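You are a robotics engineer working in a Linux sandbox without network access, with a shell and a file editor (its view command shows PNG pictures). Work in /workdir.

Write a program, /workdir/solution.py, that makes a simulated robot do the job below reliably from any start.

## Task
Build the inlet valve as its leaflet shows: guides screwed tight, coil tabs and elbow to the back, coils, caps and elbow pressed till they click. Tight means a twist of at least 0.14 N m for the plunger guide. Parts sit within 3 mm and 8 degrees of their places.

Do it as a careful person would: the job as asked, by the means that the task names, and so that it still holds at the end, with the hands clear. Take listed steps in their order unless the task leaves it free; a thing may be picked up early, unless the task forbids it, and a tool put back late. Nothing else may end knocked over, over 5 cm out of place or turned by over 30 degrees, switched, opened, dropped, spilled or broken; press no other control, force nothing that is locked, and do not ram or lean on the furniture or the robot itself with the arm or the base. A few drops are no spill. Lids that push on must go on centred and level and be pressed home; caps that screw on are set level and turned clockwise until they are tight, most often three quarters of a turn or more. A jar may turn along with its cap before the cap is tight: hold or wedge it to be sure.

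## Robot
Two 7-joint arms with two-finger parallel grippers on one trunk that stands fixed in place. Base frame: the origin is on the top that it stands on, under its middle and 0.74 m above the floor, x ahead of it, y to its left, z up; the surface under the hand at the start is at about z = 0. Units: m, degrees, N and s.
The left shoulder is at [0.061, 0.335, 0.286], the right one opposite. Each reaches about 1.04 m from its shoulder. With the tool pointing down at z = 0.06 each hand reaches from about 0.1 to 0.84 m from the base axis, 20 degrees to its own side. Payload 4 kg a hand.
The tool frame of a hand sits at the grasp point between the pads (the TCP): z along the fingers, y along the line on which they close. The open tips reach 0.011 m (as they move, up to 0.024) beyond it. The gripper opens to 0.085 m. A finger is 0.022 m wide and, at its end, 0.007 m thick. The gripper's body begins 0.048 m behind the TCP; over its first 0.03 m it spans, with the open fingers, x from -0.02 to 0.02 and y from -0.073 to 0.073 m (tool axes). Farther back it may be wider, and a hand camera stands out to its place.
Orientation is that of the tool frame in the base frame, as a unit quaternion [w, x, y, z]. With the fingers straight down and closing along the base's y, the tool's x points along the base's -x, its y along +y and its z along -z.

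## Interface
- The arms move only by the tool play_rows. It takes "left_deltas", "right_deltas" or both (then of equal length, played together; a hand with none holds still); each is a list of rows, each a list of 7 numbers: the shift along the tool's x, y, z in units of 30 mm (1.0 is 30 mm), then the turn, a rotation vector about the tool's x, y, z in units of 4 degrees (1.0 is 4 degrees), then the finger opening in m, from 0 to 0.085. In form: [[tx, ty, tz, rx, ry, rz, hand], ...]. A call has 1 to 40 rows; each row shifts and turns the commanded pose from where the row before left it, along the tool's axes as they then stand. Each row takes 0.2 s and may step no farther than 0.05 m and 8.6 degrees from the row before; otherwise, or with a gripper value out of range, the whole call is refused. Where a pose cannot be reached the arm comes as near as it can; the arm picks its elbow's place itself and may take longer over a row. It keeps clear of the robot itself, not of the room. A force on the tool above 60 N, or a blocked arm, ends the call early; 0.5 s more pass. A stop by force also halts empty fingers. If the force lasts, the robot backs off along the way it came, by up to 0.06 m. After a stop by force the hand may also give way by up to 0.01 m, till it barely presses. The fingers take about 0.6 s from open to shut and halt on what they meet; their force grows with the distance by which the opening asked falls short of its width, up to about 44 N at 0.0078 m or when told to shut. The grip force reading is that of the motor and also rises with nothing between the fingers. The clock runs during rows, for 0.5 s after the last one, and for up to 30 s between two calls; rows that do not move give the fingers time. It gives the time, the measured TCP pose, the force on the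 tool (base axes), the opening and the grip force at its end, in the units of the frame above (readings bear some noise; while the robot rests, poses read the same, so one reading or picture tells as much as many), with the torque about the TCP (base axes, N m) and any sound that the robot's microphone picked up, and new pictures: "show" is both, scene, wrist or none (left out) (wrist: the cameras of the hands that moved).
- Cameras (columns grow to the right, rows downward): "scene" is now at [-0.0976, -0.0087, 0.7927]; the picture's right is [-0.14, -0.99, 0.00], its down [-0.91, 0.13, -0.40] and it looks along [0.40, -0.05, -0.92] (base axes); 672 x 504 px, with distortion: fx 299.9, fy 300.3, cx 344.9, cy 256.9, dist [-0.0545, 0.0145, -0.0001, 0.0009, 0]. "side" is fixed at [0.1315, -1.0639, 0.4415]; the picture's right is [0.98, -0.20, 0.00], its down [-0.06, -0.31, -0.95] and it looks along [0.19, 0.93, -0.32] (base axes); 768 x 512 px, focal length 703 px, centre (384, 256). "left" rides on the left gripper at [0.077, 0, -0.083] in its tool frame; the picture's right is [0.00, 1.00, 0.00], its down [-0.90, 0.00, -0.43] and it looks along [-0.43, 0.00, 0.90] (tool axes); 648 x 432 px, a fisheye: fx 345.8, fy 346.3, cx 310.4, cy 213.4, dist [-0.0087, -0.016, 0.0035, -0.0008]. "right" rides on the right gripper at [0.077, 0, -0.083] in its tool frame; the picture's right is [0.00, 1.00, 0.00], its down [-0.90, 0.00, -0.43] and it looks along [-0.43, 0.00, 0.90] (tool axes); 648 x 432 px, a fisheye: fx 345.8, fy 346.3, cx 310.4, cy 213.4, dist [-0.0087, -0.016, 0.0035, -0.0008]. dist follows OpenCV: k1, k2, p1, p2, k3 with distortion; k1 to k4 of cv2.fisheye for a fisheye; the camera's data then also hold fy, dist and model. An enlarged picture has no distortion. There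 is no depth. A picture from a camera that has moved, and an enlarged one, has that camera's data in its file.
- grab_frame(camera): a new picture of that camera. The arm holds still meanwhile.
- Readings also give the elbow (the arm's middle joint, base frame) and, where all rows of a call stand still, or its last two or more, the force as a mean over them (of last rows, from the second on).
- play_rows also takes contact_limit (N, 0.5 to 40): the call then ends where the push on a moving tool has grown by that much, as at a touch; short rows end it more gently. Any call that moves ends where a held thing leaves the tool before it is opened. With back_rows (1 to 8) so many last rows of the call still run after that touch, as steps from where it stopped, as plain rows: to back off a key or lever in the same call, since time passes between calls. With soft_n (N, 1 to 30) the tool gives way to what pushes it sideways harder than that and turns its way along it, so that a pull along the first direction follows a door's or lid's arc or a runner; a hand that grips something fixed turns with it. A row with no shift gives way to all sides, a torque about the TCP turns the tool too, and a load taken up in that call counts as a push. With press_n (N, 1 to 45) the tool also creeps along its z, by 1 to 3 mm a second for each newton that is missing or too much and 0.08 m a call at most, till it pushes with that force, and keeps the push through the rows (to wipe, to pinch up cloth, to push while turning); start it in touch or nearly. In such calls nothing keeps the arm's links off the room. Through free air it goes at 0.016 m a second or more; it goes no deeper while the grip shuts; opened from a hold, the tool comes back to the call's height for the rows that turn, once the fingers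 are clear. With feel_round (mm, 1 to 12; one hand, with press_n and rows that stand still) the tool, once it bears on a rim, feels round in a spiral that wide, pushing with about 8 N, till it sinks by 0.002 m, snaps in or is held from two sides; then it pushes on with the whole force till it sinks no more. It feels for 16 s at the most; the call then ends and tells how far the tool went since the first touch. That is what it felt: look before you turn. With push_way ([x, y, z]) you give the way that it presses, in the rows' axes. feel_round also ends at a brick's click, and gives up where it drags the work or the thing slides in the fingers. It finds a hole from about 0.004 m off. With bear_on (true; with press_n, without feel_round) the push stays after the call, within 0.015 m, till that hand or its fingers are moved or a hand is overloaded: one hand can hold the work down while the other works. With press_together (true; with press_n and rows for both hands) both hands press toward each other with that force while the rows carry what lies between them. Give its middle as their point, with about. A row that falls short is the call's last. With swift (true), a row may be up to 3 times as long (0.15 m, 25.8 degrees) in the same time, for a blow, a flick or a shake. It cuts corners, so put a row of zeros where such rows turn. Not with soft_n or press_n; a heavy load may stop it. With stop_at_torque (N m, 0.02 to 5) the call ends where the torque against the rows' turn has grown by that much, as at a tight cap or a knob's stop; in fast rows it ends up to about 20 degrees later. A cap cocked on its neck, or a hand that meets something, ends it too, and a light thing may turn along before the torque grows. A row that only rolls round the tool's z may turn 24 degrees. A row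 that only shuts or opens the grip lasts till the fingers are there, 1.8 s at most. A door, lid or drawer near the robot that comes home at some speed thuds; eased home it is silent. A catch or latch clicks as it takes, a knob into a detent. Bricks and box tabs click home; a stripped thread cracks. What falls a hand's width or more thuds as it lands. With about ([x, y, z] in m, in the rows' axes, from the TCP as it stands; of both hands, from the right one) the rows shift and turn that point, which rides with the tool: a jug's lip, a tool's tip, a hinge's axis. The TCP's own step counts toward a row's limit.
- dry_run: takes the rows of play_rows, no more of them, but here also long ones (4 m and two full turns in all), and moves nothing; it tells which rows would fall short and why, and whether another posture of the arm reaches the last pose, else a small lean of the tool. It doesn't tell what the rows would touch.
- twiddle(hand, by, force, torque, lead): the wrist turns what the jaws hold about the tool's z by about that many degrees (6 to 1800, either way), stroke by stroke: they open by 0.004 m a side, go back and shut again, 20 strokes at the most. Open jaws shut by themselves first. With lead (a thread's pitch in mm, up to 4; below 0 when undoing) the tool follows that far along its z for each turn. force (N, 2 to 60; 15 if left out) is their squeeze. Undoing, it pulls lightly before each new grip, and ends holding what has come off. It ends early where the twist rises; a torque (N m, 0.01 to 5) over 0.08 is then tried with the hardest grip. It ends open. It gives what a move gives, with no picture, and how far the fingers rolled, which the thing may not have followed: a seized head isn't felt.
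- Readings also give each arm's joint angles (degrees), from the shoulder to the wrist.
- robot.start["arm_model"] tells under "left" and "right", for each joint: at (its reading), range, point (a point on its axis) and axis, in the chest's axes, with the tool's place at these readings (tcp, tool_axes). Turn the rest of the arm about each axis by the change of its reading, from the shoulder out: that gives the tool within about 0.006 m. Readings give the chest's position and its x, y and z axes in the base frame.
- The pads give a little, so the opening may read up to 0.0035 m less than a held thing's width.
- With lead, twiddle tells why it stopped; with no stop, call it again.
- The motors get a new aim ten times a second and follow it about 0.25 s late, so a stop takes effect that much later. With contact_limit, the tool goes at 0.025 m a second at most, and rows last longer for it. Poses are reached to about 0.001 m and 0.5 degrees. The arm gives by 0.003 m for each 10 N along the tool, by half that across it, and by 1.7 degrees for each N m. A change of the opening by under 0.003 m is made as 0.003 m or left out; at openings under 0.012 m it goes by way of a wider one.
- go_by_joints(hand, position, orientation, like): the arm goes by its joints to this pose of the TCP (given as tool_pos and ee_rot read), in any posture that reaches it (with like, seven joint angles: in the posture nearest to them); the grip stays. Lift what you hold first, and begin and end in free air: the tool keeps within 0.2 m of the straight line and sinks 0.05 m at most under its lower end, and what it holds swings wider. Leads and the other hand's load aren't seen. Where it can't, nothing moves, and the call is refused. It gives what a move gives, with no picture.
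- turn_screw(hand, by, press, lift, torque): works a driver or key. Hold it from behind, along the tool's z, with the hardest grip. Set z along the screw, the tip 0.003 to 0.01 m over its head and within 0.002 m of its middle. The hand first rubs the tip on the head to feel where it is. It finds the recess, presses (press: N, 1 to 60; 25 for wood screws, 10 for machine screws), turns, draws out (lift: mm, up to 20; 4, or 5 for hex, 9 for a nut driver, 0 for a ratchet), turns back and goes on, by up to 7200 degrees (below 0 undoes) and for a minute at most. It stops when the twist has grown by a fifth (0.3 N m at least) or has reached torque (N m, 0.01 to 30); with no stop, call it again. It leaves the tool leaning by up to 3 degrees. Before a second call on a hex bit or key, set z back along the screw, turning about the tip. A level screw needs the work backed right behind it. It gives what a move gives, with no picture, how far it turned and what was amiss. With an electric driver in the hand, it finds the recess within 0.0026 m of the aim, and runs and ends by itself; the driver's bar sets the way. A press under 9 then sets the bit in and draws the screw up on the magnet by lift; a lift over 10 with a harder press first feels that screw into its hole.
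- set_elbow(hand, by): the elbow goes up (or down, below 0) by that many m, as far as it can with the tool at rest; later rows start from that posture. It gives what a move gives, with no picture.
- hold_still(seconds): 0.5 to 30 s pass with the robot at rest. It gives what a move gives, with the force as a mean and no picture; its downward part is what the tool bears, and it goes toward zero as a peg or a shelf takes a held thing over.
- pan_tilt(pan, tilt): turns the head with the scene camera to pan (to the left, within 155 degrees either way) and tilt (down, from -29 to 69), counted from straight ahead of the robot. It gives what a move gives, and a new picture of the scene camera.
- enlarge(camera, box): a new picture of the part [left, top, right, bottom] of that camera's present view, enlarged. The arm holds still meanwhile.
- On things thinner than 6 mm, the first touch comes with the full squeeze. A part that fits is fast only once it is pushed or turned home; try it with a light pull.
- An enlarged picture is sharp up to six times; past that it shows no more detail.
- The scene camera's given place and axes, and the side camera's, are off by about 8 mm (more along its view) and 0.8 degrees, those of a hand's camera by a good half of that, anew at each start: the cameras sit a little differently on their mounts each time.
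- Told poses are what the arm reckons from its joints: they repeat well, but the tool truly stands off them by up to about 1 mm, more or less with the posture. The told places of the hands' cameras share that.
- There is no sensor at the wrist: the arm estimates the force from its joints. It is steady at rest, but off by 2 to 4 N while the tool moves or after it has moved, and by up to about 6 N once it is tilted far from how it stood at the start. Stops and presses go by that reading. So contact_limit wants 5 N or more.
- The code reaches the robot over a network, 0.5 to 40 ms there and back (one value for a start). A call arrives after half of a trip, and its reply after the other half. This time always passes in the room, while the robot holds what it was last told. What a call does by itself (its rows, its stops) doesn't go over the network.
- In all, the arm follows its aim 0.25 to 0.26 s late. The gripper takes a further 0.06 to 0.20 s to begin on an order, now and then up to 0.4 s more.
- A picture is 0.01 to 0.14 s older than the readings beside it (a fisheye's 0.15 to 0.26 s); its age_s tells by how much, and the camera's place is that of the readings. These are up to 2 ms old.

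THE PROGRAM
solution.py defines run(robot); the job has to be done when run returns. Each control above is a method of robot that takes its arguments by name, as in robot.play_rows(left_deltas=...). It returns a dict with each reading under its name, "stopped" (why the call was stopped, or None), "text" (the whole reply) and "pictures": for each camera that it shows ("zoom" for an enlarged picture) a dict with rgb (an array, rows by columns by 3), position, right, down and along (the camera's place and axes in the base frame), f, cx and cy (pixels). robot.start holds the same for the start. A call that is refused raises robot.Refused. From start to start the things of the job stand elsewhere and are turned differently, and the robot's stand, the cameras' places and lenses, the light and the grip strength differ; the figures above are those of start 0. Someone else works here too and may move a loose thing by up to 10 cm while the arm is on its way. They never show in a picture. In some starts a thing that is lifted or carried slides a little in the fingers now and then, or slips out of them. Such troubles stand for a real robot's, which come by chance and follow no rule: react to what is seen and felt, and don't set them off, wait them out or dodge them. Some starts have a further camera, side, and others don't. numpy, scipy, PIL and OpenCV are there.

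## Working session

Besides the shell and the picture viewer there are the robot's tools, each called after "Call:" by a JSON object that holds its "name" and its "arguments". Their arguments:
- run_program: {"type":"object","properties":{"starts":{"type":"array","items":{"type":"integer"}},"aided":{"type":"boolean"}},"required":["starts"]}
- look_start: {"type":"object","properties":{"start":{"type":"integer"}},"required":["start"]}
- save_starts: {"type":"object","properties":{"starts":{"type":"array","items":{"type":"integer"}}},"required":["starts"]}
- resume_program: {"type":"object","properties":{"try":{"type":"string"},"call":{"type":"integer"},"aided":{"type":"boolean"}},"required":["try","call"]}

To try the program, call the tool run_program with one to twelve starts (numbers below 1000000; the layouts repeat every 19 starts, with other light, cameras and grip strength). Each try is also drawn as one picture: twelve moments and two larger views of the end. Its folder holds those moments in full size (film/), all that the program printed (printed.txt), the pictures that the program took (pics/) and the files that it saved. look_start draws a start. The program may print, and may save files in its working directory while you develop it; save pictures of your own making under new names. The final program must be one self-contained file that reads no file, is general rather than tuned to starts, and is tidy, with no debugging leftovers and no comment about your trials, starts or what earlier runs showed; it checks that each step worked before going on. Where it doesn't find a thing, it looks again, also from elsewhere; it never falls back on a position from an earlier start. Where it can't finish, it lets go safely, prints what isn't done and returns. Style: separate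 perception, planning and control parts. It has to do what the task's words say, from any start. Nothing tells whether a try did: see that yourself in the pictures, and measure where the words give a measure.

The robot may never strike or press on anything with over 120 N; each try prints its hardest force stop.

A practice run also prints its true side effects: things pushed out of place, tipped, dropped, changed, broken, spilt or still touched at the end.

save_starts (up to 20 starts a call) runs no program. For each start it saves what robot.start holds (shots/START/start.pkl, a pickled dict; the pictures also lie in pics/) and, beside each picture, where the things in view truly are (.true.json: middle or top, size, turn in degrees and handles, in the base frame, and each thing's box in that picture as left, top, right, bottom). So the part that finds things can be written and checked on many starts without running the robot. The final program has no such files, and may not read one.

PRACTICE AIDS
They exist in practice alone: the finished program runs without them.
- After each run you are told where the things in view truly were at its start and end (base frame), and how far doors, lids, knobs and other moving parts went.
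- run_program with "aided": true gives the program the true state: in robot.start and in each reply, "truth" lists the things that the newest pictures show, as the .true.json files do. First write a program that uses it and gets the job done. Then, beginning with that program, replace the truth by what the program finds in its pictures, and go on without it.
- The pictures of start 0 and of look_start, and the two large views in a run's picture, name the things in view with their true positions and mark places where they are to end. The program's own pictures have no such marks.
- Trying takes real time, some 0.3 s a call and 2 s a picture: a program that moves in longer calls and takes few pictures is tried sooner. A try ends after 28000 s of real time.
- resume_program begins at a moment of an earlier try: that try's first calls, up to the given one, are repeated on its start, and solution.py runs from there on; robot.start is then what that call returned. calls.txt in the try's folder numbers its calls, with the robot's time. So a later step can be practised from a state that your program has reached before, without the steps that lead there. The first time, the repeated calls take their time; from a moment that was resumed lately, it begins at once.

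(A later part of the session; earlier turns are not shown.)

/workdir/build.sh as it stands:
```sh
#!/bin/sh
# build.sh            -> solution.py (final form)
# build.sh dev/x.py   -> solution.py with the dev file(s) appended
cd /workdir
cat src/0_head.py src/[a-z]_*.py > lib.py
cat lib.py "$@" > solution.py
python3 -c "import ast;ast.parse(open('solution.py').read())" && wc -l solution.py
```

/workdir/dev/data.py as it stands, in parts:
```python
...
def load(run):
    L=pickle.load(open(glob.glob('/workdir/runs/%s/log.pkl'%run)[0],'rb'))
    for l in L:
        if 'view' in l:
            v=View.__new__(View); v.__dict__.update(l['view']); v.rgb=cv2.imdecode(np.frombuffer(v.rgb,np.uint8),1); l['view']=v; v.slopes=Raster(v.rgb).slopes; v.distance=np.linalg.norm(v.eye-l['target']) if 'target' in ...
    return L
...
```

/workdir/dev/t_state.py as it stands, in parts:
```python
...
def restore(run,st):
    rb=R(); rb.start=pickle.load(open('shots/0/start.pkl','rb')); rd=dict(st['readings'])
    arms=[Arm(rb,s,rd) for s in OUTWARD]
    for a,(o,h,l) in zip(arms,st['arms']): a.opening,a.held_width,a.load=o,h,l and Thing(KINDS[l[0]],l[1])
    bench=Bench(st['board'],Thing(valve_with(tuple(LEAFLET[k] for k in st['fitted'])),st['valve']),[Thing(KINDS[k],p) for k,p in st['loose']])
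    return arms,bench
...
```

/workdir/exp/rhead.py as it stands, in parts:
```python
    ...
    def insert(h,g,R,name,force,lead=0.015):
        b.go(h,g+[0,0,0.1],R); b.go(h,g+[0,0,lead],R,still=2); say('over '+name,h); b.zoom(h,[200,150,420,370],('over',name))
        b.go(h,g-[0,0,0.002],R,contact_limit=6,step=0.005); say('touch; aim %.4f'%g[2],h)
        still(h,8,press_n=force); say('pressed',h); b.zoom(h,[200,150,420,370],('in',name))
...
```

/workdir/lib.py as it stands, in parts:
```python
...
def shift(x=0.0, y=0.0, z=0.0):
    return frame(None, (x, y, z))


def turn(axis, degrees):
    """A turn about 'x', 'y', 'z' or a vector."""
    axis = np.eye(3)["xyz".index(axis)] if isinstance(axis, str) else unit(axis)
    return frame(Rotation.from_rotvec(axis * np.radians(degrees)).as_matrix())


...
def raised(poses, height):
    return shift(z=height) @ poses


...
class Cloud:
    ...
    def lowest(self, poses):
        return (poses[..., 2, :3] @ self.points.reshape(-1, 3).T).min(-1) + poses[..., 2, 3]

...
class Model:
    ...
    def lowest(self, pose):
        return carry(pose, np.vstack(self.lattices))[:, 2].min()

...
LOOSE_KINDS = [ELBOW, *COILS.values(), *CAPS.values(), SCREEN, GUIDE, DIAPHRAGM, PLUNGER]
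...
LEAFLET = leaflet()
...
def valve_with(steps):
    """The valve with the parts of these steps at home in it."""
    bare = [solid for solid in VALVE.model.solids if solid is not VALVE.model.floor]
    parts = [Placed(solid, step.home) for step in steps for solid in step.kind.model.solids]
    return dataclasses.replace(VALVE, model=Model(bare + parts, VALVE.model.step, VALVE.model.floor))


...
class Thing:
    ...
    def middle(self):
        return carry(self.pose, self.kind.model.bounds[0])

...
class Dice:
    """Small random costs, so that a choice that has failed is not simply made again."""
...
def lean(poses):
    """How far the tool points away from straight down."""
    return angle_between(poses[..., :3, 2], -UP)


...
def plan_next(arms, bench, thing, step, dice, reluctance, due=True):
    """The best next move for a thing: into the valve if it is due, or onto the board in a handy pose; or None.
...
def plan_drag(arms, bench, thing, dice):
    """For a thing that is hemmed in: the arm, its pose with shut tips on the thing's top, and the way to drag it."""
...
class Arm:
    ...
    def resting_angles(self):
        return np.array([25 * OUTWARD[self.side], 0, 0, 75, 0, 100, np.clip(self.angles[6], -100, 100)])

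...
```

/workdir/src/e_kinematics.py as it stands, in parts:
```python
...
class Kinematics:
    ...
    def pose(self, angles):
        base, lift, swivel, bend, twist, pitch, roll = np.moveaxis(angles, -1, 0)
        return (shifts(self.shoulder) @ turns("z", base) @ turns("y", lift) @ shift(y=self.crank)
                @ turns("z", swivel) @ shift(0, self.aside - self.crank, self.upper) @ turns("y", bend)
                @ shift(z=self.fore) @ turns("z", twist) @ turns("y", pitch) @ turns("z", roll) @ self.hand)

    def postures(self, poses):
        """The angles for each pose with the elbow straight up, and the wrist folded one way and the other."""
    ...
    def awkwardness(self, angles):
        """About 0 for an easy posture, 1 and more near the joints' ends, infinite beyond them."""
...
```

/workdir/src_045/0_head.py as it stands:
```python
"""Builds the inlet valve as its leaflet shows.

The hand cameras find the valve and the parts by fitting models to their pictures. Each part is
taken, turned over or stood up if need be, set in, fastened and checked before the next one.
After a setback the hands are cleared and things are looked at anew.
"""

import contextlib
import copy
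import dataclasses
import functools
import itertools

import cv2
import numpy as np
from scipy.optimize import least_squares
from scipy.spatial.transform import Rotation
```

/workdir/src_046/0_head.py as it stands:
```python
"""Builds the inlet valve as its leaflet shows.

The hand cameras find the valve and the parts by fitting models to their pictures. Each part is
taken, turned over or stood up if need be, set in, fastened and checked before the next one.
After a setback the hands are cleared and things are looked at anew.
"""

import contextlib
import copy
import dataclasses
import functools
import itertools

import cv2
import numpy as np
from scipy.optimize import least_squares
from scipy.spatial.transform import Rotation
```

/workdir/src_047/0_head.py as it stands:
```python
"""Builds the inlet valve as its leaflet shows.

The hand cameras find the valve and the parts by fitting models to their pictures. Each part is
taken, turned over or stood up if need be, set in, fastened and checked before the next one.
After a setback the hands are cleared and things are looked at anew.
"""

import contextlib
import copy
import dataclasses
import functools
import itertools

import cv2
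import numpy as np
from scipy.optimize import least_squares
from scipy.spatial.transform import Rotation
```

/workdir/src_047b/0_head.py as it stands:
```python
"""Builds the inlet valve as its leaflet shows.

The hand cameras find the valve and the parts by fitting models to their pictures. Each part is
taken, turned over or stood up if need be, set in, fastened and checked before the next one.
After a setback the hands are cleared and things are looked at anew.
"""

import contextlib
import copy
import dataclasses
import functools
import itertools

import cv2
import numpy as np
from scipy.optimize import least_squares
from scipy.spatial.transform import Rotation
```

Call:
{"name": "run_program", "arguments": {"starts": [368], "aided": true}}

```text
start 368: the program ran to its end; ended at 85 s after 14 calls; force stops 0; side effects: none; picture: runs/050_start368/film.png
truly, at the start (base frame, m): valve diaphragm middle [0.13, -0.019, 0.008], turned -164.0 degrees; steel plunger middle [0.222, -0.263, 0.026], turned -127.0 degrees; filter screen middle [0.407, -0.013, 0.021], turned -130.0 degrees; valve diaphragm middle [0.372, -0.312, 0.019], turned 12.0 degrees; steel plunger middle [0.462, 0.063, 0.026], turned -178.0 degrees; filter screen middle [0.335, -0.221, 0.021], turned -47.0 degrees; plunger guide middle [0.142, 0.199, 0.014], turned -152.0 degrees; red coil middle [0.152, -0.342, 0.016], turned -139.0 degrees; red dust cap middle [0.185, 0.253, 0.028], turned -115.0 degrees; plunger guide middle [0.138, -0.16, 0.014], turned -109.0 degrees; blue coil middle [0.386, 0.165, 0.027], turned 41.0 degrees; blue dust cap middle [0.287, -0.396, 0.028], turned 113.0 degrees; outlet elbow middle [0.376, -0.071, 0.02], turned -106.0 degrees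; valve leaflet middle [0.621, -0.342, 0.133], turned -91.0 degrees; valve job board middle [0.341, -0.08, 0.017], turned -90.0 degrees; valve body middle [0.271, -0.08, 0.034], turned -90.0 degrees
truly, at the end (base frame, m): valve diaphragm middle [0.13, -0.019, 0.008], turned -164.0 degrees; steel plunger middle [0.222, -0.263, 0.026], turned -127.0 degrees; filter screen middle [0.407, -0.013, 0.021], turned -130.0 degrees; valve diaphragm middle [0.372, -0.312, 0.019], turned 12.0 degrees; steel plunger middle [0.462, 0.063, 0.026], turned -178.0 degrees; filter screen middle [0.335, -0.221, 0.021], turned -47.0 degrees; plunger guide middle [0.142, 0.199, 0.014], turned -152.0 degrees; red coil middle [0.152, -0.342, 0.016], turned -139.0 degrees; red dust cap middle [0.185, 0.253, 0.028], turned -115.0 degrees; plunger guide middle [0.138, -0.16, 0.014], turned -109.0 degrees; blue coil middle [0.386, 0.165, 0.027], turned 41.0 degrees; blue dust cap middle [0.287, -0.396, 0.028], turned 113.0 degrees; outlet elbow middle [0.376, -0.071, 0.02], turned -106.0 degrees; valve job board middle [0.341, -0.08, 0.017], turned -90.0 degrees; valve body middle [0.271, -0.08, 0.034], turned -90.0 degrees
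=== cand 3 lean 40 [ 156.3 -351.    33.8] [-2.8  5.8 -7.7]
 floor 0.075 ok want [ -47.7   31.3   -0.   139.1   13.8   49.4 -176.4] got [ -51.4   31.5    5.2  138.9   11.3   48.7 -172.7] off [0.4 0.2]
   dry every row is in reach
=== cand 11 lean 40 [ 159.1 -356.7   35. ] [-2.8  5.8 -7.7]
 floor 0.075 ok want [ -48.    31.5   -0.   138.    13.3   50.2 -176.3] got [ -51.1   31.6    4.5  137.8   11.1   49.7 -172.7] off [0.2 0.3]
   dry every row is in reach
=== cand 10 lean 30 [ 164.7 -350.8   38.3] [-4.1  2.8 -8.7]
 floor 0.075 ok want [-25.1  24.1  -0.  140.3   6.2  45.4   3.4] got [-25.6  24.1   0.7 140.3   5.9  45.4   3.6] off [0.3 0.2]
   dry every row is in reach
=== cand 4 lean 40 [ 159.1 -356.7   35. ] [-2.8  5.8 -7.7]
 floor 0.075 ok want [-48.1  31.5  -0.  137.9  13.2  50.2   3.7] got [-48.6  31.4   0.7 138.1  13.   49.9   4.3] off [0.4 0.2]
   dry every row is in reach
```

```bash
cd /workdir && sh build.sh && cat > dev/t_368e.py <<'E'
import sys; sys.path.insert(0,'dev')
from t_state import *
st=pickle.load(open('runs/041_start318/states.pkl','rb'))[3]
arms,bench=restore(None,st)
for a in arms: a.readings[a.side+'_joint angles']=a.resting_angles()*a.kinematics.signs
arms[0].parked=True
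bench.board=shift(0.341-bench.board[0,3],-0.08-bench.board[1,3])@bench.board
bench.valve=Thing(valve_with(tuple(LEAFLET[:7])),shift(0.271-bench.valve.pose[0,3],-0.08-bench.valve.pose[1,3])@bench.valve.pose)
step=LEAFLET[7]; K=step.kind
cap=[k for k in LOOSE_KINDS if k.name=='blue cap'][0]
for seed in map(int,sys.argv[1:]):
    rng=np.random.default_rng(seed); arms[1].kinematics.missed.clear()
    p=shift(*(np.array([.1521,-.3423])+rng.normal(size=2)*.001))@turn('z',-49+rng.normal()*1.5); p=raised(p,-K.model.lowest(p)); t=Thing(K,p)
    c=shift(*(np.array([.287,-.396])+rng.normal(size=2)*.002)); c=raised(c,.028-Thing(cap,c).middle[2])
    bench.loose=[t,Thing(cap,c)]
    for attempt in range(4):
        dice=Dice(); dice.unrest=min(.6*attempt,2)
        pl=plan_next(arms,bench,t,step,dice,2)
        if pl is None:
            a,tt,w=plan_drag(arms,bench,t,dice); print(seed,'DRAG',a.side,tt[:3,3].round(3),w.round(3)); break
        tool=pl.thing.pose@pl.grip; A=pl.arm.kinematics.postures(tool)
        print(seed,attempt,pl.arm.side,'cost %.1f'%pl.cost,'lean %.0f'%lean(tool),'x',tool[:3,0].round(2),'z',tool[:3,2].round(2),(tool[:3,3]*1e3).round(),A[pl.arm.kinematics.awkwardness(A).argmin()].round(),flush=True)
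        pl.arm.kinematics.missed.append(raised(tool,.03))
E
(timeout 100 python3 dev/t_368e.py 1 2 3 4 > /tmp/a.txt 2>&1 &  timeout 100 python3 dev/t_368e.py 5 6 7 8 > /tmp/b.txt 2>&1; wait); cat /tmp/a.txt /tmp/b.txt
```

```text
2718 solution.py
1 0 right cost 8.0 lean 40 x [ 0.34 -0.69 -0.64] z [-0.29  0.58 -0.77] [ 157. -350.   34.] [-47.  45.  -0. 140.  18.  36.  -2.]
1 1 right cost 11.9 lean 30 x [ 0.72 -0.48 -0.5 ] z [-0.42  0.28 -0.87] [ 165. -350.   38.] [-24.  37.  -0. 142.   9.  30.   0.]
1 2 right cost 15.5 lean 40 x [-0.34  0.69  0.64] z [-0.29  0.58 -0.77] [ 157. -350.   34.] [ -47.   45.   -0.  140. -162.  -36.   -2.]
1 DRAG left [ 0.153 -0.347  0.058] [0.   0.04 0.  ]
2 0 right cost 4.1 lean 40 x [ 0.63 -0.44 -0.64] z [-0.53  0.37 -0.77] [ 159. -347.   29.] [-27.  46.  -0. 136.   8.  39.  -0.]
2 1 right cost 9.4 lean 40 x [ 0.5  -0.58 -0.64] z [-0.42  0.49 -0.77] [ 159. -351.   37.] [-37.  44.  -0. 137.  13.  39.  -0.]
2 2 right cost 14.1 lean 40 x [ 0.33 -0.69 -0.64] z [-0.28  0.58 -0.77] [ 159. -357.   41.] [-49.  43.  -0. 139.  17.  38.  -1.]
2 3 right cost 21.9 lean 40 x [-0.33  0.69  0.64] z [-0.28  0.58 -0.77] [ 159. -357.   41.] [ -48.   43.   -0.  139. -163.  -38.   -1.]
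3 0 right cost 8.8 lean 40 x [ 0.51 -0.57 -0.64] z [-0.43  0.48 -0.77] [ 161. -352.   37.] [-37.  44.  -0. 137.  12.  39.  -0.]
3 1 right cost 11.7 lean 30 x [ 0.72 -0.48 -0.5 ] z [-0.42  0.28 -0.87] [ 167. -353.   38.] [-25.  37.  -0. 142.   8.  31.   0.]
3 2 right cost 16.5 lean 40 x [-0.34  0.68  0.64] z [-0.29  0.57 -0.77] [ 158. -354.   34.] [ -47.   45.   -0.  139. -162.  -36.   -2.]
3 DRAG right [ 0.161 -0.34   0.057] [-0.01  -0.039  0.   ]
4 0 right cost 5.2 lean 40 x [ 0.65 -0.4  -0.64] z [-0.55  0.34 -0.77] [ 160. -348.   34.] [-25.  45.  -0. 135.   7.  40.  -0.]
4 1 right cost 7.5 lean 40 x [ 0.37 -0.67 -0.64] z [-0.31  0.56 -0.77] [ 156. -351.   34.] [-46.  45.  -0. 139.  17.  36.  -2.]
4 2 right cost 9.6 lean 40 x [ 0.53 -0.56 -0.64] z [-0.44  0.47 -0.77] [ 158. -350.   37.] [-35.  44.  -0. 137.  12.  39.  -0.]
4 3 right cost 15.6 lean 40 x [-0.37  0.67  0.64] z [-0.31  0.56 -0.77] [ 156. -351.   34.] [ -46.   45.   -0.  139. -163.  -36.   -2.]
5 0 right cost 3.5 lean 40 x [ 0.63 -0.43 -0.64] z [-0.53  0.36 -0.77] [ 158. -348.   29.] [-27.  46.  -0. 136.   8.  39.  -0.]
5 1 right cost 14.1 lean 40 x [ 0.33 -0.69 -0.64] z [-0.28  0.58 -0.77] [ 158. -358.   41.] [-49.  43.  -0. 139.  16.  38.  -1.]
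5 2 right cost 21.3 lean 40 x [-0.33  0.69  0.64] z [-0.28  0.58 -0.77] [ 158. -358.   41.] [ -49.   43.   -0.  139. -163.  -38.   -1.]
5 DRAG right [ 0.158 -0.339  0.057] [-0.01  -0.039  0.   ]
6 0 right cost 4.9 lean 40 x [ 0.61 -0.47 -0.64] z [-0.51  0.39 -0.77] [ 161. -346.   34.] [-28.  45.  -0. 136.   9.  39.  -0.]
6 1 right cost 9.7 lean 40 x [ 0.46 -0.61 -0.64] z [-0.39  0.51 -0.77] [ 159. -349.   37.] [-39.  44.  -0. 138.  14.  38.  -1.]
6 DRAG left [ 0.154 -0.346  0.058] [0.   0.04 0.  ]
7 0 right cost 9.0 lean 40 x [ 0.5  -0.58 -0.64] z [-0.42  0.49 -0.77] [ 159. -350.   37.] [-37.  44.  -0. 137.  13.  39.  -0.]
7 1 right cost 11.9 lean 30 x [ 0.71 -0.49 -0.5 ] z [-0.41  0.28 -0.87] [ 165. -351.   38.] [-25.  37.  -0. 143.   9.  30.   0.]
7 2 right cost 21.3 lean 40 x [-0.33  0.69  0.64] z [-0.28  0.58 -0.77] [ 159. -356.   41.] [ -48.   43.   -0.  139. -163.  -38.   -1.]
7 DRAG left [ 0.153 -0.347  0.058] [0.   0.04 0.  ]
8 0 right cost 3.5 lean 40 x [ 0.62 -0.45 -0.64] z [-0.52  0.38 -0.77] [ 157. -348.   29.] [-28.  46.  -0. 136.   8.  38.  -0.]
8 DRAG right [ 0.157 -0.345  0.057] [-0.01  -0.039  0.   ]
```

```bash
cd /workdir && sh build.sh && cp -r src src_051 && md5sum solution.py && awk 'length>120' solution.py | wc -l && grep -c "open(" solution.py; tail -12 solution.py; diff -r src_047 src
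```

```text
2718 solution.py
b40ed468388693ace4062af5e8fd272c  solution.py
0
0
        missing = [str(step) for step in LEAFLET if step not in self.done]
        print("Not done: " + ", ".join(missing) if missing else "The valve is built.")


def run(robot):
    job = Job(robot)
    try:
        job.run()
    except Setback as setback:
        print(f"Giving up: {setback}.")
    finally:
        job.finish()
diff -r src_047/e_kinematics.py src/e_kinematics.py
21a22
>         self.missed = []        # tool poses that the arm has fallen short of in the present step
69,70c70,76
<         """How awkward it is to come down to each pose."""
<         return self.burdens(raised(poses, headroom), poses).min(-1)
---
>         """How awkward it is to come down to each pose; infinite if it is much like one that was missed."""
>         costs = self.burdens(raised(poses, headroom), poses).min(-1)
>         for missed in self.missed:
>             near = np.linalg.norm((poses - missed)[..., :2, 3], axis=-1) < 25 * MM
>             alike = angle_between(poses[..., :3, :3], missed[:3, :3]).max(-1) < 15
>             costs = np.where(near & alike, np.inf, costs)
>         return costs
diff -r src_047/g_control.py src/g_control.py
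96c96,99
<         if stopped or not self.is_at(goal, 5 * MM, 3):
---
>         if stopped:
>             raise Setback(f"the {self.side} arm was stopped near its goal: {stopped}")
>         if not self.is_at(goal, 5 * MM, 3):
>             self.kinematics.missed.append(goal)
diff -r src_047/j_job.py src/j_job.py
16a17,18
>         for arm in self.scout.arms:
>             arm.kinematics.missed.clear()
```

Call:
{"name": "run_program", "arguments": {"starts": [377,378,379,380,381,382,383,387]}}

```text
start 377: the program ran to its end; ended at 2072 s after 1107 calls; force stops 0; side effects: none; picture: runs/051_start377/film.png
truly, at the start (base frame, m): valve diaphragm middle [0.203, -0.113, 0.019], turned 93.0 degrees; steel plunger middle [0.131, 0.099, 0.015], turned 21.0 degrees; filter screen middle [0.383, 0.039, 0.021], turned 162.0 degrees; valve diaphragm middle [0.339, -0.304, 0.019], turned 0.0 degrees; steel plunger middle [0.334, 0.232, 0.026], turned -70.0 degrees; filter screen middle [0.31, -0.168, 0.021], turned -73.0 degrees; plunger guide middle [0.116, 0.188, 0.014], turned 63.0 degrees; red coil middle [0.237, -0.303, 0.027], turned -61.0 degrees; red dust cap middle [0.279, 0.145, 0.028], turned -21.0 degrees; plunger guide middle [0.142, -0.112, 0.014], turned -138.0 degrees; blue coil middle [0.314, 0.319, 0.027], turned 166.0 degrees; blue dust cap middle [0.433, -0.05, 0.028], turned -42.0 degrees; outlet elbow middle [0.376, 0.293, 0.02], turned -47.0 degrees; valve leaflet middle [0.616, -0.226, 0.133], turned -89.0 degrees; valve job board middle [0.341, 0.02, 0.017], turned -90.0 degrees; valve body middle [0.271, 0.02, 0.034], turned -90.0 degrees
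truly, at the end (base frame, m): valve diaphragm middle [0.288, 0.054, 0.059], turned 92.0 degrees; steel plunger middle [0.288, -0.014, 0.073], turned 21.0 degrees; filter screen middle [0.239, -0.014, 0.055], turned 162.0 degrees; valve diaphragm middle [0.288, -0.014, 0.059], turned 2.0 degrees; steel plunger middle [0.288, 0.054, 0.073], turned -70.0 degrees; filter screen middle [0.239, 0.053, 0.056], turned -74.0 degrees; plunger guide middle [0.287, 0.054, 0.078], turned -8.0 degrees; red coil middle [0.295, 0.054, 0.086], turned -88.0 degrees; red dust cap middle [0.239, 0.054, 0.052], turned -18.0 degrees; plunger guide middle [0.287, -0.014, 0.078], turned 149.0 degrees; blue coil middle [0.296, -0.014, 0.086], turned -90.0 degrees; blue dust cap middle [0.239, -0.014, 0.052], turned -99.0 degrees; outlet elbow middle [0.331, 0.02, 0.052], turned -90.0 degrees
Setback: the elbow did not come up.
Setback: the guide has slid too far in the fingers.
Setback: the blue cap is not where it was.
The valve is built.

start 378: the program ran to its end; ended at 1767 s after 933 calls; force stops 0; side effects: none; picture: runs/051_start378/film.png
truly, at the start (base frame, m): valve diaphragm middle [0.136, 0.191, 0.008], turned -83.0 degrees; steel plunger middle [0.128, -0.096, 0.015], turned 137.0 degrees; filter screen middle [0.455, 0.04, 0.021], turned -62.0 degrees; valve diaphragm middle [0.296, -0.416, 0.019], turned -91.0 degrees; steel plunger middle [0.318, 0.132, 0.026], turned 73.0 degrees; filter screen middle [0.339, -0.409, 0.021], turned -147.0 degrees; plunger guide middle [0.243, 0.248, 0.027], turned 82.0 degrees; red coil middle [0.148, -0.213, 0.016], turned 101.0 degrees; red dust cap middle [0.237, 0.059, 0.028], turned 171.0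 degrees; plunger guide middle [0.285, -0.262, 0.025], turned -38.0 degrees; blue coil middle [0.415, -0.069, 0.027], turned 124.0 degrees; blue dust cap middle [0.394, -0.276, 0.028], turned 60.0 degrees; outlet elbow middle [0.323, 0.24, 0.02], turned -176.0 degrees; valve leaflet middle [0.611, -0.35, 0.133], turned -90.0 degrees; valve job board middle [0.341, -0.08, 0.017], turned -90.0 degrees; valve body middle [0.271, -0.08, 0.034], turned -90.0 degrees
truly, at the end (base frame, m): valve diaphragm middle [0.287, -0.046, 0.059], turned -81.0 degrees; steel plunger middle [0.287, -0.046, 0.073], turned 136.0 degrees; filter screen middle [0.24, -0.113, 0.055], turned -62.0 degrees; valve diaphragm middle [0.287, -0.113, 0.059], turned -79.0 degrees; steel plunger middle [0.287, -0.113, 0.073], turned 72.0 degrees; filter screen middle [0.239, -0.045, 0.055], turned -178.0 degrees; plunger guide middle [0.288, -0.113, 0.078], turned -44.0 degrees; red coil middle [0.296, -0.045, 0.086], turned -90.0 degrees; red dust cap middle [0.239, -0.046, 0.052], turned 171.0 degrees; plunger guide middle [0.287, -0.045, 0.078], turned -124.0 degrees; blue coil middle [0.296, -0.114, 0.086], turned -92.0 degrees; blue dust cap middle [0.24, -0.114, 0.052], turned 60.0 degrees; outlet elbow middle [0.331, -0.079, 0.052], turned -89.0 degrees
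The valve is built.

start 379: the program ran to its end; ended at 1713 s after 942 calls; force stops 0; side effects: none; picture: runs/051_start379/film.png
truly, at the start (base frame, m): valve diaphragm middle [0.141, -0.034, 0.008], turned -2.0 degrees; steel plunger middle [0.153, -0.198, 0.015], turned -105.0 degrees; filter screen middle [0.408, 0.345, 0.021], turned 34.0 degrees; valve diaphragm middle [0.401, 0.018, 0.019], turned 130.0 degrees; steel plunger middle [0.314, 0.452, 0.026], turned -56.0 degrees; filter screen middle [0.346, -0.019, 0.021], turned 172.0 degrees; plunger guide middle [0.171, 0.156, 0.018], turned 48.0 degrees; red coil middle [0.266, -0.152, 0.027], turned -78.0 degrees; red dust cap middle [0.135, 0.257, 0.017], turned 165.0 degrees; plunger guide middle [0.258, -0.213, 0.025], turned 7.0 degrees; blue coil middle [0.441, 0.208, 0.027], turned -157.0 degrees; blue dust cap middle [0.361, -0.164, 0.028], turned 3.0 degrees; outlet elbow middle [0.439, 0.128, 0.02], turned -40.0 degrees; valve job board middle [0.341, 0.12, 0.017], turned -90.0 degrees; valve body middle [0.271, 0.12, 0.034], turned -90.0 degrees; valve leaflet middle [0.615, -0.15, 0.133], turned -89.0 degrees
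truly, at the end (base frame, m): valve diaphragm middle [0.287, 0.087, 0.059], turned 0.0 degrees; steel plunger middle [0.287, 0.087, 0.073], turned -105.0 degrees; filter screen middle [0.239, 0.086, 0.055], turned 33.0 degrees; valve diaphragm middle [0.287, 0.154, 0.059], turned 130.0 degrees; steel plunger middle [0.287, 0.153, 0.073], turned -55.0 degrees; filter screen middle [0.239, 0.154, 0.056], turned 172.0 degrees; plunger guide middle [0.287, 0.086, 0.078], turned -70.0 degrees; red coil middle [0.295, 0.154, 0.086], turned -90.0 degrees; red dust cap middle [0.239, 0.154, 0.052], turned 160.0 degrees; plunger guide middle [0.287, 0.154, 0.078], turned -72.0 degrees; blue coil middle [0.295, 0.086, 0.086], turned -91.0 degrees; blue dust cap middle [0.239, 0.086, 0.052], turned 2.0 degrees; outlet elbow middle [0.33, 0.12, 0.052], turned -90.0 degrees
Setback: the red coil is not where it was.
The valve is built.

start 380: the program ran to its end; ended at 1814 s after 996 calls; force stops 0; side effects: none; picture: runs/051_start380/film.png
truly, at the start (base frame, m): valve diaphragm middle [0.273, 0.237, 0.019], turned -95.0 degrees; steel plunger middle [0.16, -0.281, 0.015], turned 48.0 degrees; filter screen middle [0.308, 0.066, 0.021], turned -56.0 degrees; valve diaphragm middle [0.362, -0.375, 0.019], turned 84.0 degrees; steel plunger middle [0.329, 0.266, 0.026], turned -127.0 degrees; filter screen middle [0.308, -0.409, 0.021], turned -177.0 degrees; plunger guide middle [0.119, 0.158, 0.014], turned 165.0 degrees; red coil middle [0.22, -0.393, 0.027], turned 109.0 degrees; red dust cap middle [0.254, 0.081, 0.028], turned 127.0 degrees; plunger guide middle [0.261, -0.227, 0.025], turned -69.0 degrees; blue coil middle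 [0.328, 0.209, 0.027], turned 95.0 degrees; blue dust cap middle [0.374, -0.148, 0.028], turned -80.0 degrees; outlet elbow middle [0.404, -0.092, 0.02], turned 104.0 degrees; valve leaflet middle [0.62, -0.374, 0.133], turned -89.0 degrees; valve job board middle [0.341, -0.08, 0.017], turned -90.0 degrees; valve body middle [0.271, -0.08, 0.034], turned -90.0 degrees
truly, at the end (base frame, m): valve diaphragm middle [0.287, -0.047, 0.059], turned -95.0 degrees; steel plunger middle [0.287, -0.114, 0.073], turned 47.0 degrees; filter screen middle [0.239, -0.114, 0.055], turned -56.0 degrees; valve diaphragm middle [0.287, -0.114, 0.059], turned 83.0 degrees; steel plunger middle [0.287, -0.047, 0.073], turned -128.0 degrees; filter screen middle [0.239, -0.046, 0.056], turned 153.0 degrees; plunger guide middle [0.287, -0.046, 0.078], turned -119.0 degrees; red coil middle [0.296, -0.046, 0.086], turned -89.0 degrees; red dust cap middle [0.239, -0.046, 0.052], turned 128.0 degrees; plunger guide middle [0.287, -0.114, 0.078], turned -165.0 degrees; blue coil middle [0.296, -0.114, 0.086], turned -91.0 degrees; blue dust cap middle [0.239, -0.114, 0.052], turned -79.0 degrees; outlet elbow middle [0.331, -0.08, 0.052], turned -89.0 degrees
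The valve is built.

start 381: the program ran to its end; ended at 1654 s after 874 calls; force stops 1, the hardest at 60 N; side effects: none; picture: runs/051_start381/film.png
truly, at the start (base frame, m): valve diaphragm middle [0.259, 0.273, 0.019], turned -165.0 degrees; steel plunger middle [0.166, -0.135, 0.004], turned -90.0 degrees; filter screen middle [0.31, 0.276, 0.021], turned 25.0 degrees; valve diaphragm middle [0.333, -0.13, 0.019], turned 8.0 degrees; steel plunger middle [0.312, 0.22, 0.026], turned -29.0 degrees; filter screen middle [0.401, -0.225, 0.021], turned 7.0 degrees; plunger guide middle [0.26, 0.123, 0.025], turned -3.0 degrees; red coil middle [0.15, -0.317, 0.016], turned 99.0 degrees; red dust cap middle [0.164, 0.111, 0.017], turned 57.0 degrees; plunger guide middle [0.282, -0.172, 0.025], turned -88.0 degrees; blue coil middle [0.426, -0.041, 0.027], turned -30.0 degrees; blue dust cap middle [0.299, -0.361, 0.028], turned -22.0 degrees; outlet elbow middle [0.451, 0.134, 0.02], turned 69.0 degrees; valve leaflet middle [0.617, -0.287, 0.133], turned -90.0 degrees; valve job board middle [0.341, -0.03, 0.017], turned -90.0 degrees; valve body middle [0.271, -0.03, 0.034], turned -90.0 degrees
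truly, at the end (base frame, m): valve diaphragm middle [0.288, -0.064, 0.059], turned -166.0 degrees; steel plunger middle [0.287, 0.004, 0.073], turned -26.0 degrees; filter screen middle [0.239, 0.003, 0.055], turned 25.0 degrees; valve diaphragm middle [0.287, 0.004, 0.059], turned 8.0 degrees; steel plunger middle [0.288, -0.064, 0.073], turned -29.0 degrees; filter screen middle [0.239, -0.064, 0.056], turned 6.0 degrees; plunger guide middle [0.287, -0.064, 0.078], turned 162.0 degrees; red coil middle [0.296, 0.004, 0.086], turned -90.0 degrees; red dust cap middle [0.239, 0.004, 0.052], turned 56.0 degrees; plunger guide middle [0.287, 0.004, 0.078], turned 74.0 degrees; blue coil middle [0.296, -0.064, 0.086], turned -89.0 degrees; blue dust cap middle [0.239, -0.064, 0.052], turned -23.0 degrees; outlet elbow middle [0.331, -0.031, 0.052], turned -93.0 degrees
The valve is built.

start 382: the program ran to its end; ended at 1755 s after 944 calls; force stops 0; side effects: none; picture: runs/051_start382/film.png
truly, at the start (base frame, m): valve diaphragm middle [0.137, 0.24, 0.008], turned -95.0 degrees; steel plunger middle [0.149, 0.035, 0.015], turned 160.0 degrees; filter screen middle [0.433, 0.241, 0.021], turned -36.0 degrees; valve diaphragm middle [0.367, -0.092, 0.019], turned -50.0 degrees; steel plunger middle [0.29, 0.403, 0.026], turned -8.0 degrees; filter screen middle [0.335, -0.262, 0.021], turned 90.0 degrees; plunger guide middle [0.161, 0.151, 0.014], turned 113.0 degrees; red coil middle [0.276, -0.059, 0.027], turned -166.0 degrees; red dust cap middle [0.237, 0.211, 0.028], turned -80.0 degrees; plunger guide middle [0.107, -0.136, 0.014], turned 22.0 degrees; blue coil middle [0.432, 0.058, 0.027], turned 117.0 degrees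; blue dust cap middle [0.286, -0.178, 0.028], turned -42.0 degrees; outlet elbow middle [0.398, 0.141, 0.02], turned -120.0 degrees; valve leaflet middle [0.62, -0.196, 0.133], turned -90.0 degrees; valve job board middle [0.341, 0.07, 0.017], turned -90.0 degrees; valve body middle [0.271, 0.07, 0.034], turned -90.0 degrees
truly, at the end (base frame, m): valve diaphragm middle [0.288, 0.104, 0.059], turned -96.0 degrees; steel plunger middle [0.287, 0.035, 0.073], turned 160.0 degrees; filter screen middle [0.24, 0.104, 0.056], turned -37.0 degrees; valve diaphragm middle [0.287, 0.036, 0.059], turned -48.0 degrees; steel plunger middle [0.287, 0.103, 0.073], turned -9.0 degrees; filter screen middle [0.239, 0.036, 0.055], turned 119.0 degrees; plunger guide middle [0.287, 0.036, 0.078], turned -97.0 degrees; red coil middle [0.296, 0.104, 0.086], turned -91.0 degrees; red dust cap middle [0.24, 0.104, 0.052], turned -80.0 degrees; plunger guide middle [0.288, 0.104, 0.078], turned -32.0 degrees; blue coil middle [0.296, 0.036, 0.086], turned -90.0 degrees; blue dust cap middle [0.239, 0.036, 0.052], turned -43.0 degrees; outlet elbow middle [0.331, 0.07, 0.052], turned -89.0 degrees
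The valve is built.

start 383: the program ran to its end; ended at 1854 s after 991 calls; force stops 0; side effects: none; picture: runs/051_start383/film.png
truly, at the start (base frame, m): valve diaphragm middle [0.165, -0.065, 0.008], turned -124.0 degrees; steel plunger middle [0.264, -0.269, 0.026], turned -109.0 degrees; filter screen middle [0.387, 0.05, 0.021], turned -52.0 degrees; valve diaphragm middle [0.346, -0.249, 0.019], turned 145.0 degrees; steel plunger middle [0.394, 0.108, 0.026], turned 83.0 degrees; filter screen middle [0.403, -0.058, 0.021], turned -140.0 degrees; plunger guide middle [0.154, 0.23, 0.014], turned 50.0 degrees; red coil middle [0.282, -0.116, 0.027], turned 171.0 degrees; red dust cap middle [0.13, 0.117, 0.017], turned -56.0 degrees; plunger guide middle [0.115, -0.16, 0.014], turned -139.0 degrees; blue coil middle [0.293, 0.33, 0.027], turned -164.0 degrees; blue dust cap middle [0.352, -0.115, 0.028], turned -96.0 degrees; outlet elbow middle [0.367, 0.279, 0.02], turned -60.0 degrees; valve leaflet middle [0.611, -0.25, 0.133], turned -90.0 degrees; valve job board middle [0.341, 0.02, 0.017], turned -90.0 degrees; valve body middle [0.271, 0.02, 0.034], turned -90.0 degrees
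truly, at the end (base frame, m): valve diaphragm middle [0.288, 0.053, 0.059], turned -109.0 degrees; steel plunger middle [0.288, 0.053, 0.073], turned -109.0 degrees; filter screen middle [0.24, 0.054, 0.056], turned -52.0 degrees; valve diaphragm middle [0.287, -0.015, 0.059], turned 152.0 degrees; steel plunger middle [0.287, -0.014, 0.073], turned 83.0 degrees; filter screen middle [0.239, -0.014, 0.055], turned -140.0 degrees; plunger guide middle [0.287, -0.015, 0.078], turned -118.0 degrees; red coil middle [0.296, 0.053, 0.086], turned -90.0 degrees; red dust cap middle [0.24, 0.054, 0.052], turned -57.0 degrees; plunger guide middle [0.288, 0.053, 0.078], turned 141.0 degrees; blue coil middle [0.295, -0.015, 0.086], turned -92.0 degrees; blue dust cap middle [0.239, -0.014, 0.052], turned -100.0 degrees; outlet elbow middle [0.331, 0.019, 0.052], turned -91.0 degrees
Setback: the left arm finds no way to its goal.
Setback: the right hand was stopped on its way up: stopped in row 1 (right hand): the held thing left the tool; the commanded pose is now the measured one.
The valve is built.

start 387: the program ran to its end; ended at 1615 s after 865 calls; force stops 0; side effects: none; picture: runs/051_start387/film.png
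truly, at the start (base frame, m): valve diaphragm middle [0.13, -0.019, 0.008], turned -164.0 degrees; steel plunger middle [0.222, -0.263, 0.026], turned -127.0 degrees; filter screen middle [0.407, -0.013, 0.021], turned -130.0 degrees; valve diaphragm middle [0.372, -0.312, 0.019], turned 12.0 degrees; steel plunger middle [0.462, 0.063, 0.026], turned -178.0 degrees; filter screen middle [0.335, -0.221, 0.021], turned -47.0 degrees; plunger guide middle [0.142, 0.199, 0.014], turned -152.0 degrees; red coil middle [0.152, -0.342, 0.016], turned -139.0 degrees; red dust cap middle [0.185, 0.253, 0.028], turned -115.0 degrees; plunger guide middle [0.138, -0.16, 0.014], turned -109.0 degrees; blue coil middle [0.386, 0.165, 0.027], turned 41.0 degrees; blue dust cap middle [0.287, -0.396, 0.028], turned 113.0 degrees; outlet elbow middle [0.376, -0.071, 0.02], turned -106.0 degrees; valve leaflet middle [0.621, -0.342, 0.133], turned -91.0 degrees; valve job board middle [0.341, -0.08, 0.017], turned -90.0 degrees; valve body middle [0.271, -0.08, 0.034], turned -90.0 degrees
truly, at the end (base frame, m): valve diaphragm middle [0.287, -0.047, 0.059], turned -164.0 degrees; steel plunger middle [0.286, -0.114, 0.073], turned -128.0 degrees; filter screen middle [0.407, -0.013, 0.021], turned -130.0 degrees; valve diaphragm middle [0.286, -0.114, 0.059], turned 37.0 degrees; steel plunger middle [0.287, -0.047, 0.073], turned -178.0 degrees; filter screen middle [0.335, -0.221, 0.021], turned -47.0 degrees; plunger guide middle [0.287, -0.114, 0.078], turned 166.0 degrees; red coil middle [0.111, -0.288, 0.024], turned -153.0 degrees; red dust cap middle [0.185, 0.253, 0.028], turned -115.0 degrees; plunger guide middle [0.287, -0.046, 0.078], turned 154.0 degrees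; blue coil middle [0.387, 0.165, 0.027], turned 41.0 degrees; blue dust cap middle [0.287, -0.396, 0.028], turned 113.0 degrees; outlet elbow middle [0.33, -0.08, 0.052], turned -88.0 degrees
Setback: the diaphragm is not where it was.
Setback: the guide did not come up.
Setback: the right arm does not reach its goal.
Setback: the left hand was stopped on its way up: stopped in row 3 (left hand): the held thing left the tool; the commanded pose is now the measured one.
Setback: the right arm does not reach its goal.
Setback: the right arm does not reach its goal.
Setback: the hand met something on its way down to the red coil.
Setback: there is no way to reach the red coil.
Setback: the hand met something on its way down to the red coil.
Setback: the right arm does not reach its goal.
Giving up: too many setbacks.
Not done: red coil (red seat), blue coil (blue seat), screen (red inlet), screen (blue inlet), red cap (red inlet), blue cap (blue inlet)
```

```bash
cd /workdir && md5sum solution.py && wc -l runs/051_start387/calls.txt && awk 'NR>=690{printf "%s:%s:%s ", $1,$2,substr($4,1,2)}' runs/051_start387/calls.txt; echo; ls runs/051_start387/pics/*.png | tail -40 | xargs -n1 basename | tr '\n' ' '; ls runs/051_start387/film
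```

```text
b40ed468388693ace4062af5e8fd272c  solution.py
855 runs/051_start387/calls.txt
690:1314.6:pl 691:1317.0:go 692:1319.4:go 693:1319.4:en 694:1320.6:pl 695:1321.5:pl 696:1322.4:pl 697:1326.6:pl 698:1327.5:pl 699:1328.4:pl 700:1329.3:pl 701:1330.6:pl 702:1333.1:pl 703:1335.2:pl 704:1336.5:pl 705:1337.4:pl 706:1338.3:pl 707:1339.4:pl 708:1341.4:pl 709:1342.9:pl 710:1343.8:pl 711:1344.7:pl 712:1346.5:pl 713:1348.1:pl 714:1349.6:pl 715:1351.1:pl 716:1353.6:go 717:1353.6:en 718:1355.7:go 719:1357.5:go 720:1357.5:en 721:1360.2:go 722:1361.9:go 723:1361.9:en 724:1363.6:go 725:1365.3:go 726:1365.3:en 727:1370.3:pl 728:1373.2:pl 729:1373.9:pl 730:1374.6:pl 731:1375.6:pl 732:1376.7:go 733:1376.7:en 734:1378.4:go 735:1380.1:go 736:1380.1:en 737:1385.2:go 738:1387.6:go 739:1388.7:pl 740:1391.9:go 741:1394.4:go 742:1396.8:go 743:1399.2:go 744:1401.8:go 745:1405.3:go 746:1406.2:pl 747:1406.3:en 748:1407.2:pl 749:1408.2:pl 750:1409.1:pl 751:1411.2:pl 752:1412.8:pl 753:1413.9:pl 754:1415.8:pl 755:1416.8:pl 756:1417.7:pl 757:1418.9:pl 758:1419.9:pl 759:1421.2:pl 760:1422.4:pl 761:1423.5:pl 762:1424.5:pl 763:1429.4:go 764:1432.0:go 765:1434.8:go 766:1437.5:go 767:1439.9:go 768:1442.3:go 769:1444.4:go 770:1446.3:go 771:1446.3:en 772:1448.2:go 773:1449.9:go 774:1450.0:en 775:1454.0:go 776:1456.5:go 777:1456.5:en 778:1458.6:go 779:1460.7:go 780:1460.7:en 781:1471.4:pl 782:1473.2:go 783:1476.1:pl 784:1476.8:pl 785:1479.8:pl 786:1480.5:pl 787:1482.7:go 788:1484.6:go 789:1486.4:go 790:1489.7:pl 791:1490.4:pl 792:1491.3:pl 793:1492.8:go 794:1492.8:en 795:1494.7:go 796:1496.4:go 797:1496.5:en 798:1506.7:pl 799:1509.4:pl 800:1510.1:pl 801:1511.4:pl 802:1512.8:pl 803:1512.9:en 804:1515.4:go 805:1517.4:go 806:1517.4:en 807:1526.8:pl 808:1529.7:pl 809:1530.6:pl 810:1531.5:pl 811:1532.5:pl 812:1533.4:pl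 813:1534.3:pl 814:1535.2:pl 815:1535.9:pl 816:1536.6:pl 817:1538.2:go 818:1538.2:en 819:1540.6:go 820:1540.7:en 821:1550.3:pl 822:1551.7:pl 823:1551.7:en 824:1553.9:go 825:1555.6:go 826:1555.6:en 827:1564.9:pl 828:1567.8:pl 829:1568.8:pl 830:1569.7:pl 831:1570.6:pl 832:1571.5:pl 833:1572.4:pl 834:1573.1:pl 835:1573.9:pl 836:1576.3:go 837:1576.3:en 838:1578.2:go 839:1580.0:go 840:1580.0:en 841:1590.1:pl 842:1592.3:go 843:1594.5:pl 844:1595.2:pl 845:1598.1:pl 846:1598.8:pl 847:1600.6:go 848:1602.5:go 849:1604.4:go 850:1607.1:pl 851:1607.8:pl 852:1608.7:pl 853:1610.9:go 854:1612.9:go 855:1614.8:go 
653_zoom.png 655_zoom.png 657_zoom.png 659_zoom.png 664_zoom.png 666_zoom.png 669_zoom.png 672_zoom.png 674_zoom.png 680_zoom.png 686_zoom.png 699_zoom.png 710_zoom.png 713_zoom.png 716_zoom.png 726_zoom.png 731_zoom.png 736_zoom.png 751_zoom.png 775_zoom.png 778_zoom.png 782_zoom.png 785_zoom.png 793_zoom.png 796_zoom.png 807_zoom.png 832_zoom.png 835_zoom.png 838_zoom.png 841_zoom.png 858_zoom.png 861_zoom.png 869_zoom.png 872_zoom.png 885_zoom.png 887_zoom.png 890_zoom.png 893_zoom.png 905_zoom.png 908_zoom.png 00_0s.png
01_55s.png
02_90s.png
03_167s.png
04_235s.png
05_365s.png
06_512s.png
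07_745s.png
08_871s.png
09_1139s.png
10_1360s.png
11_1615s.png
```

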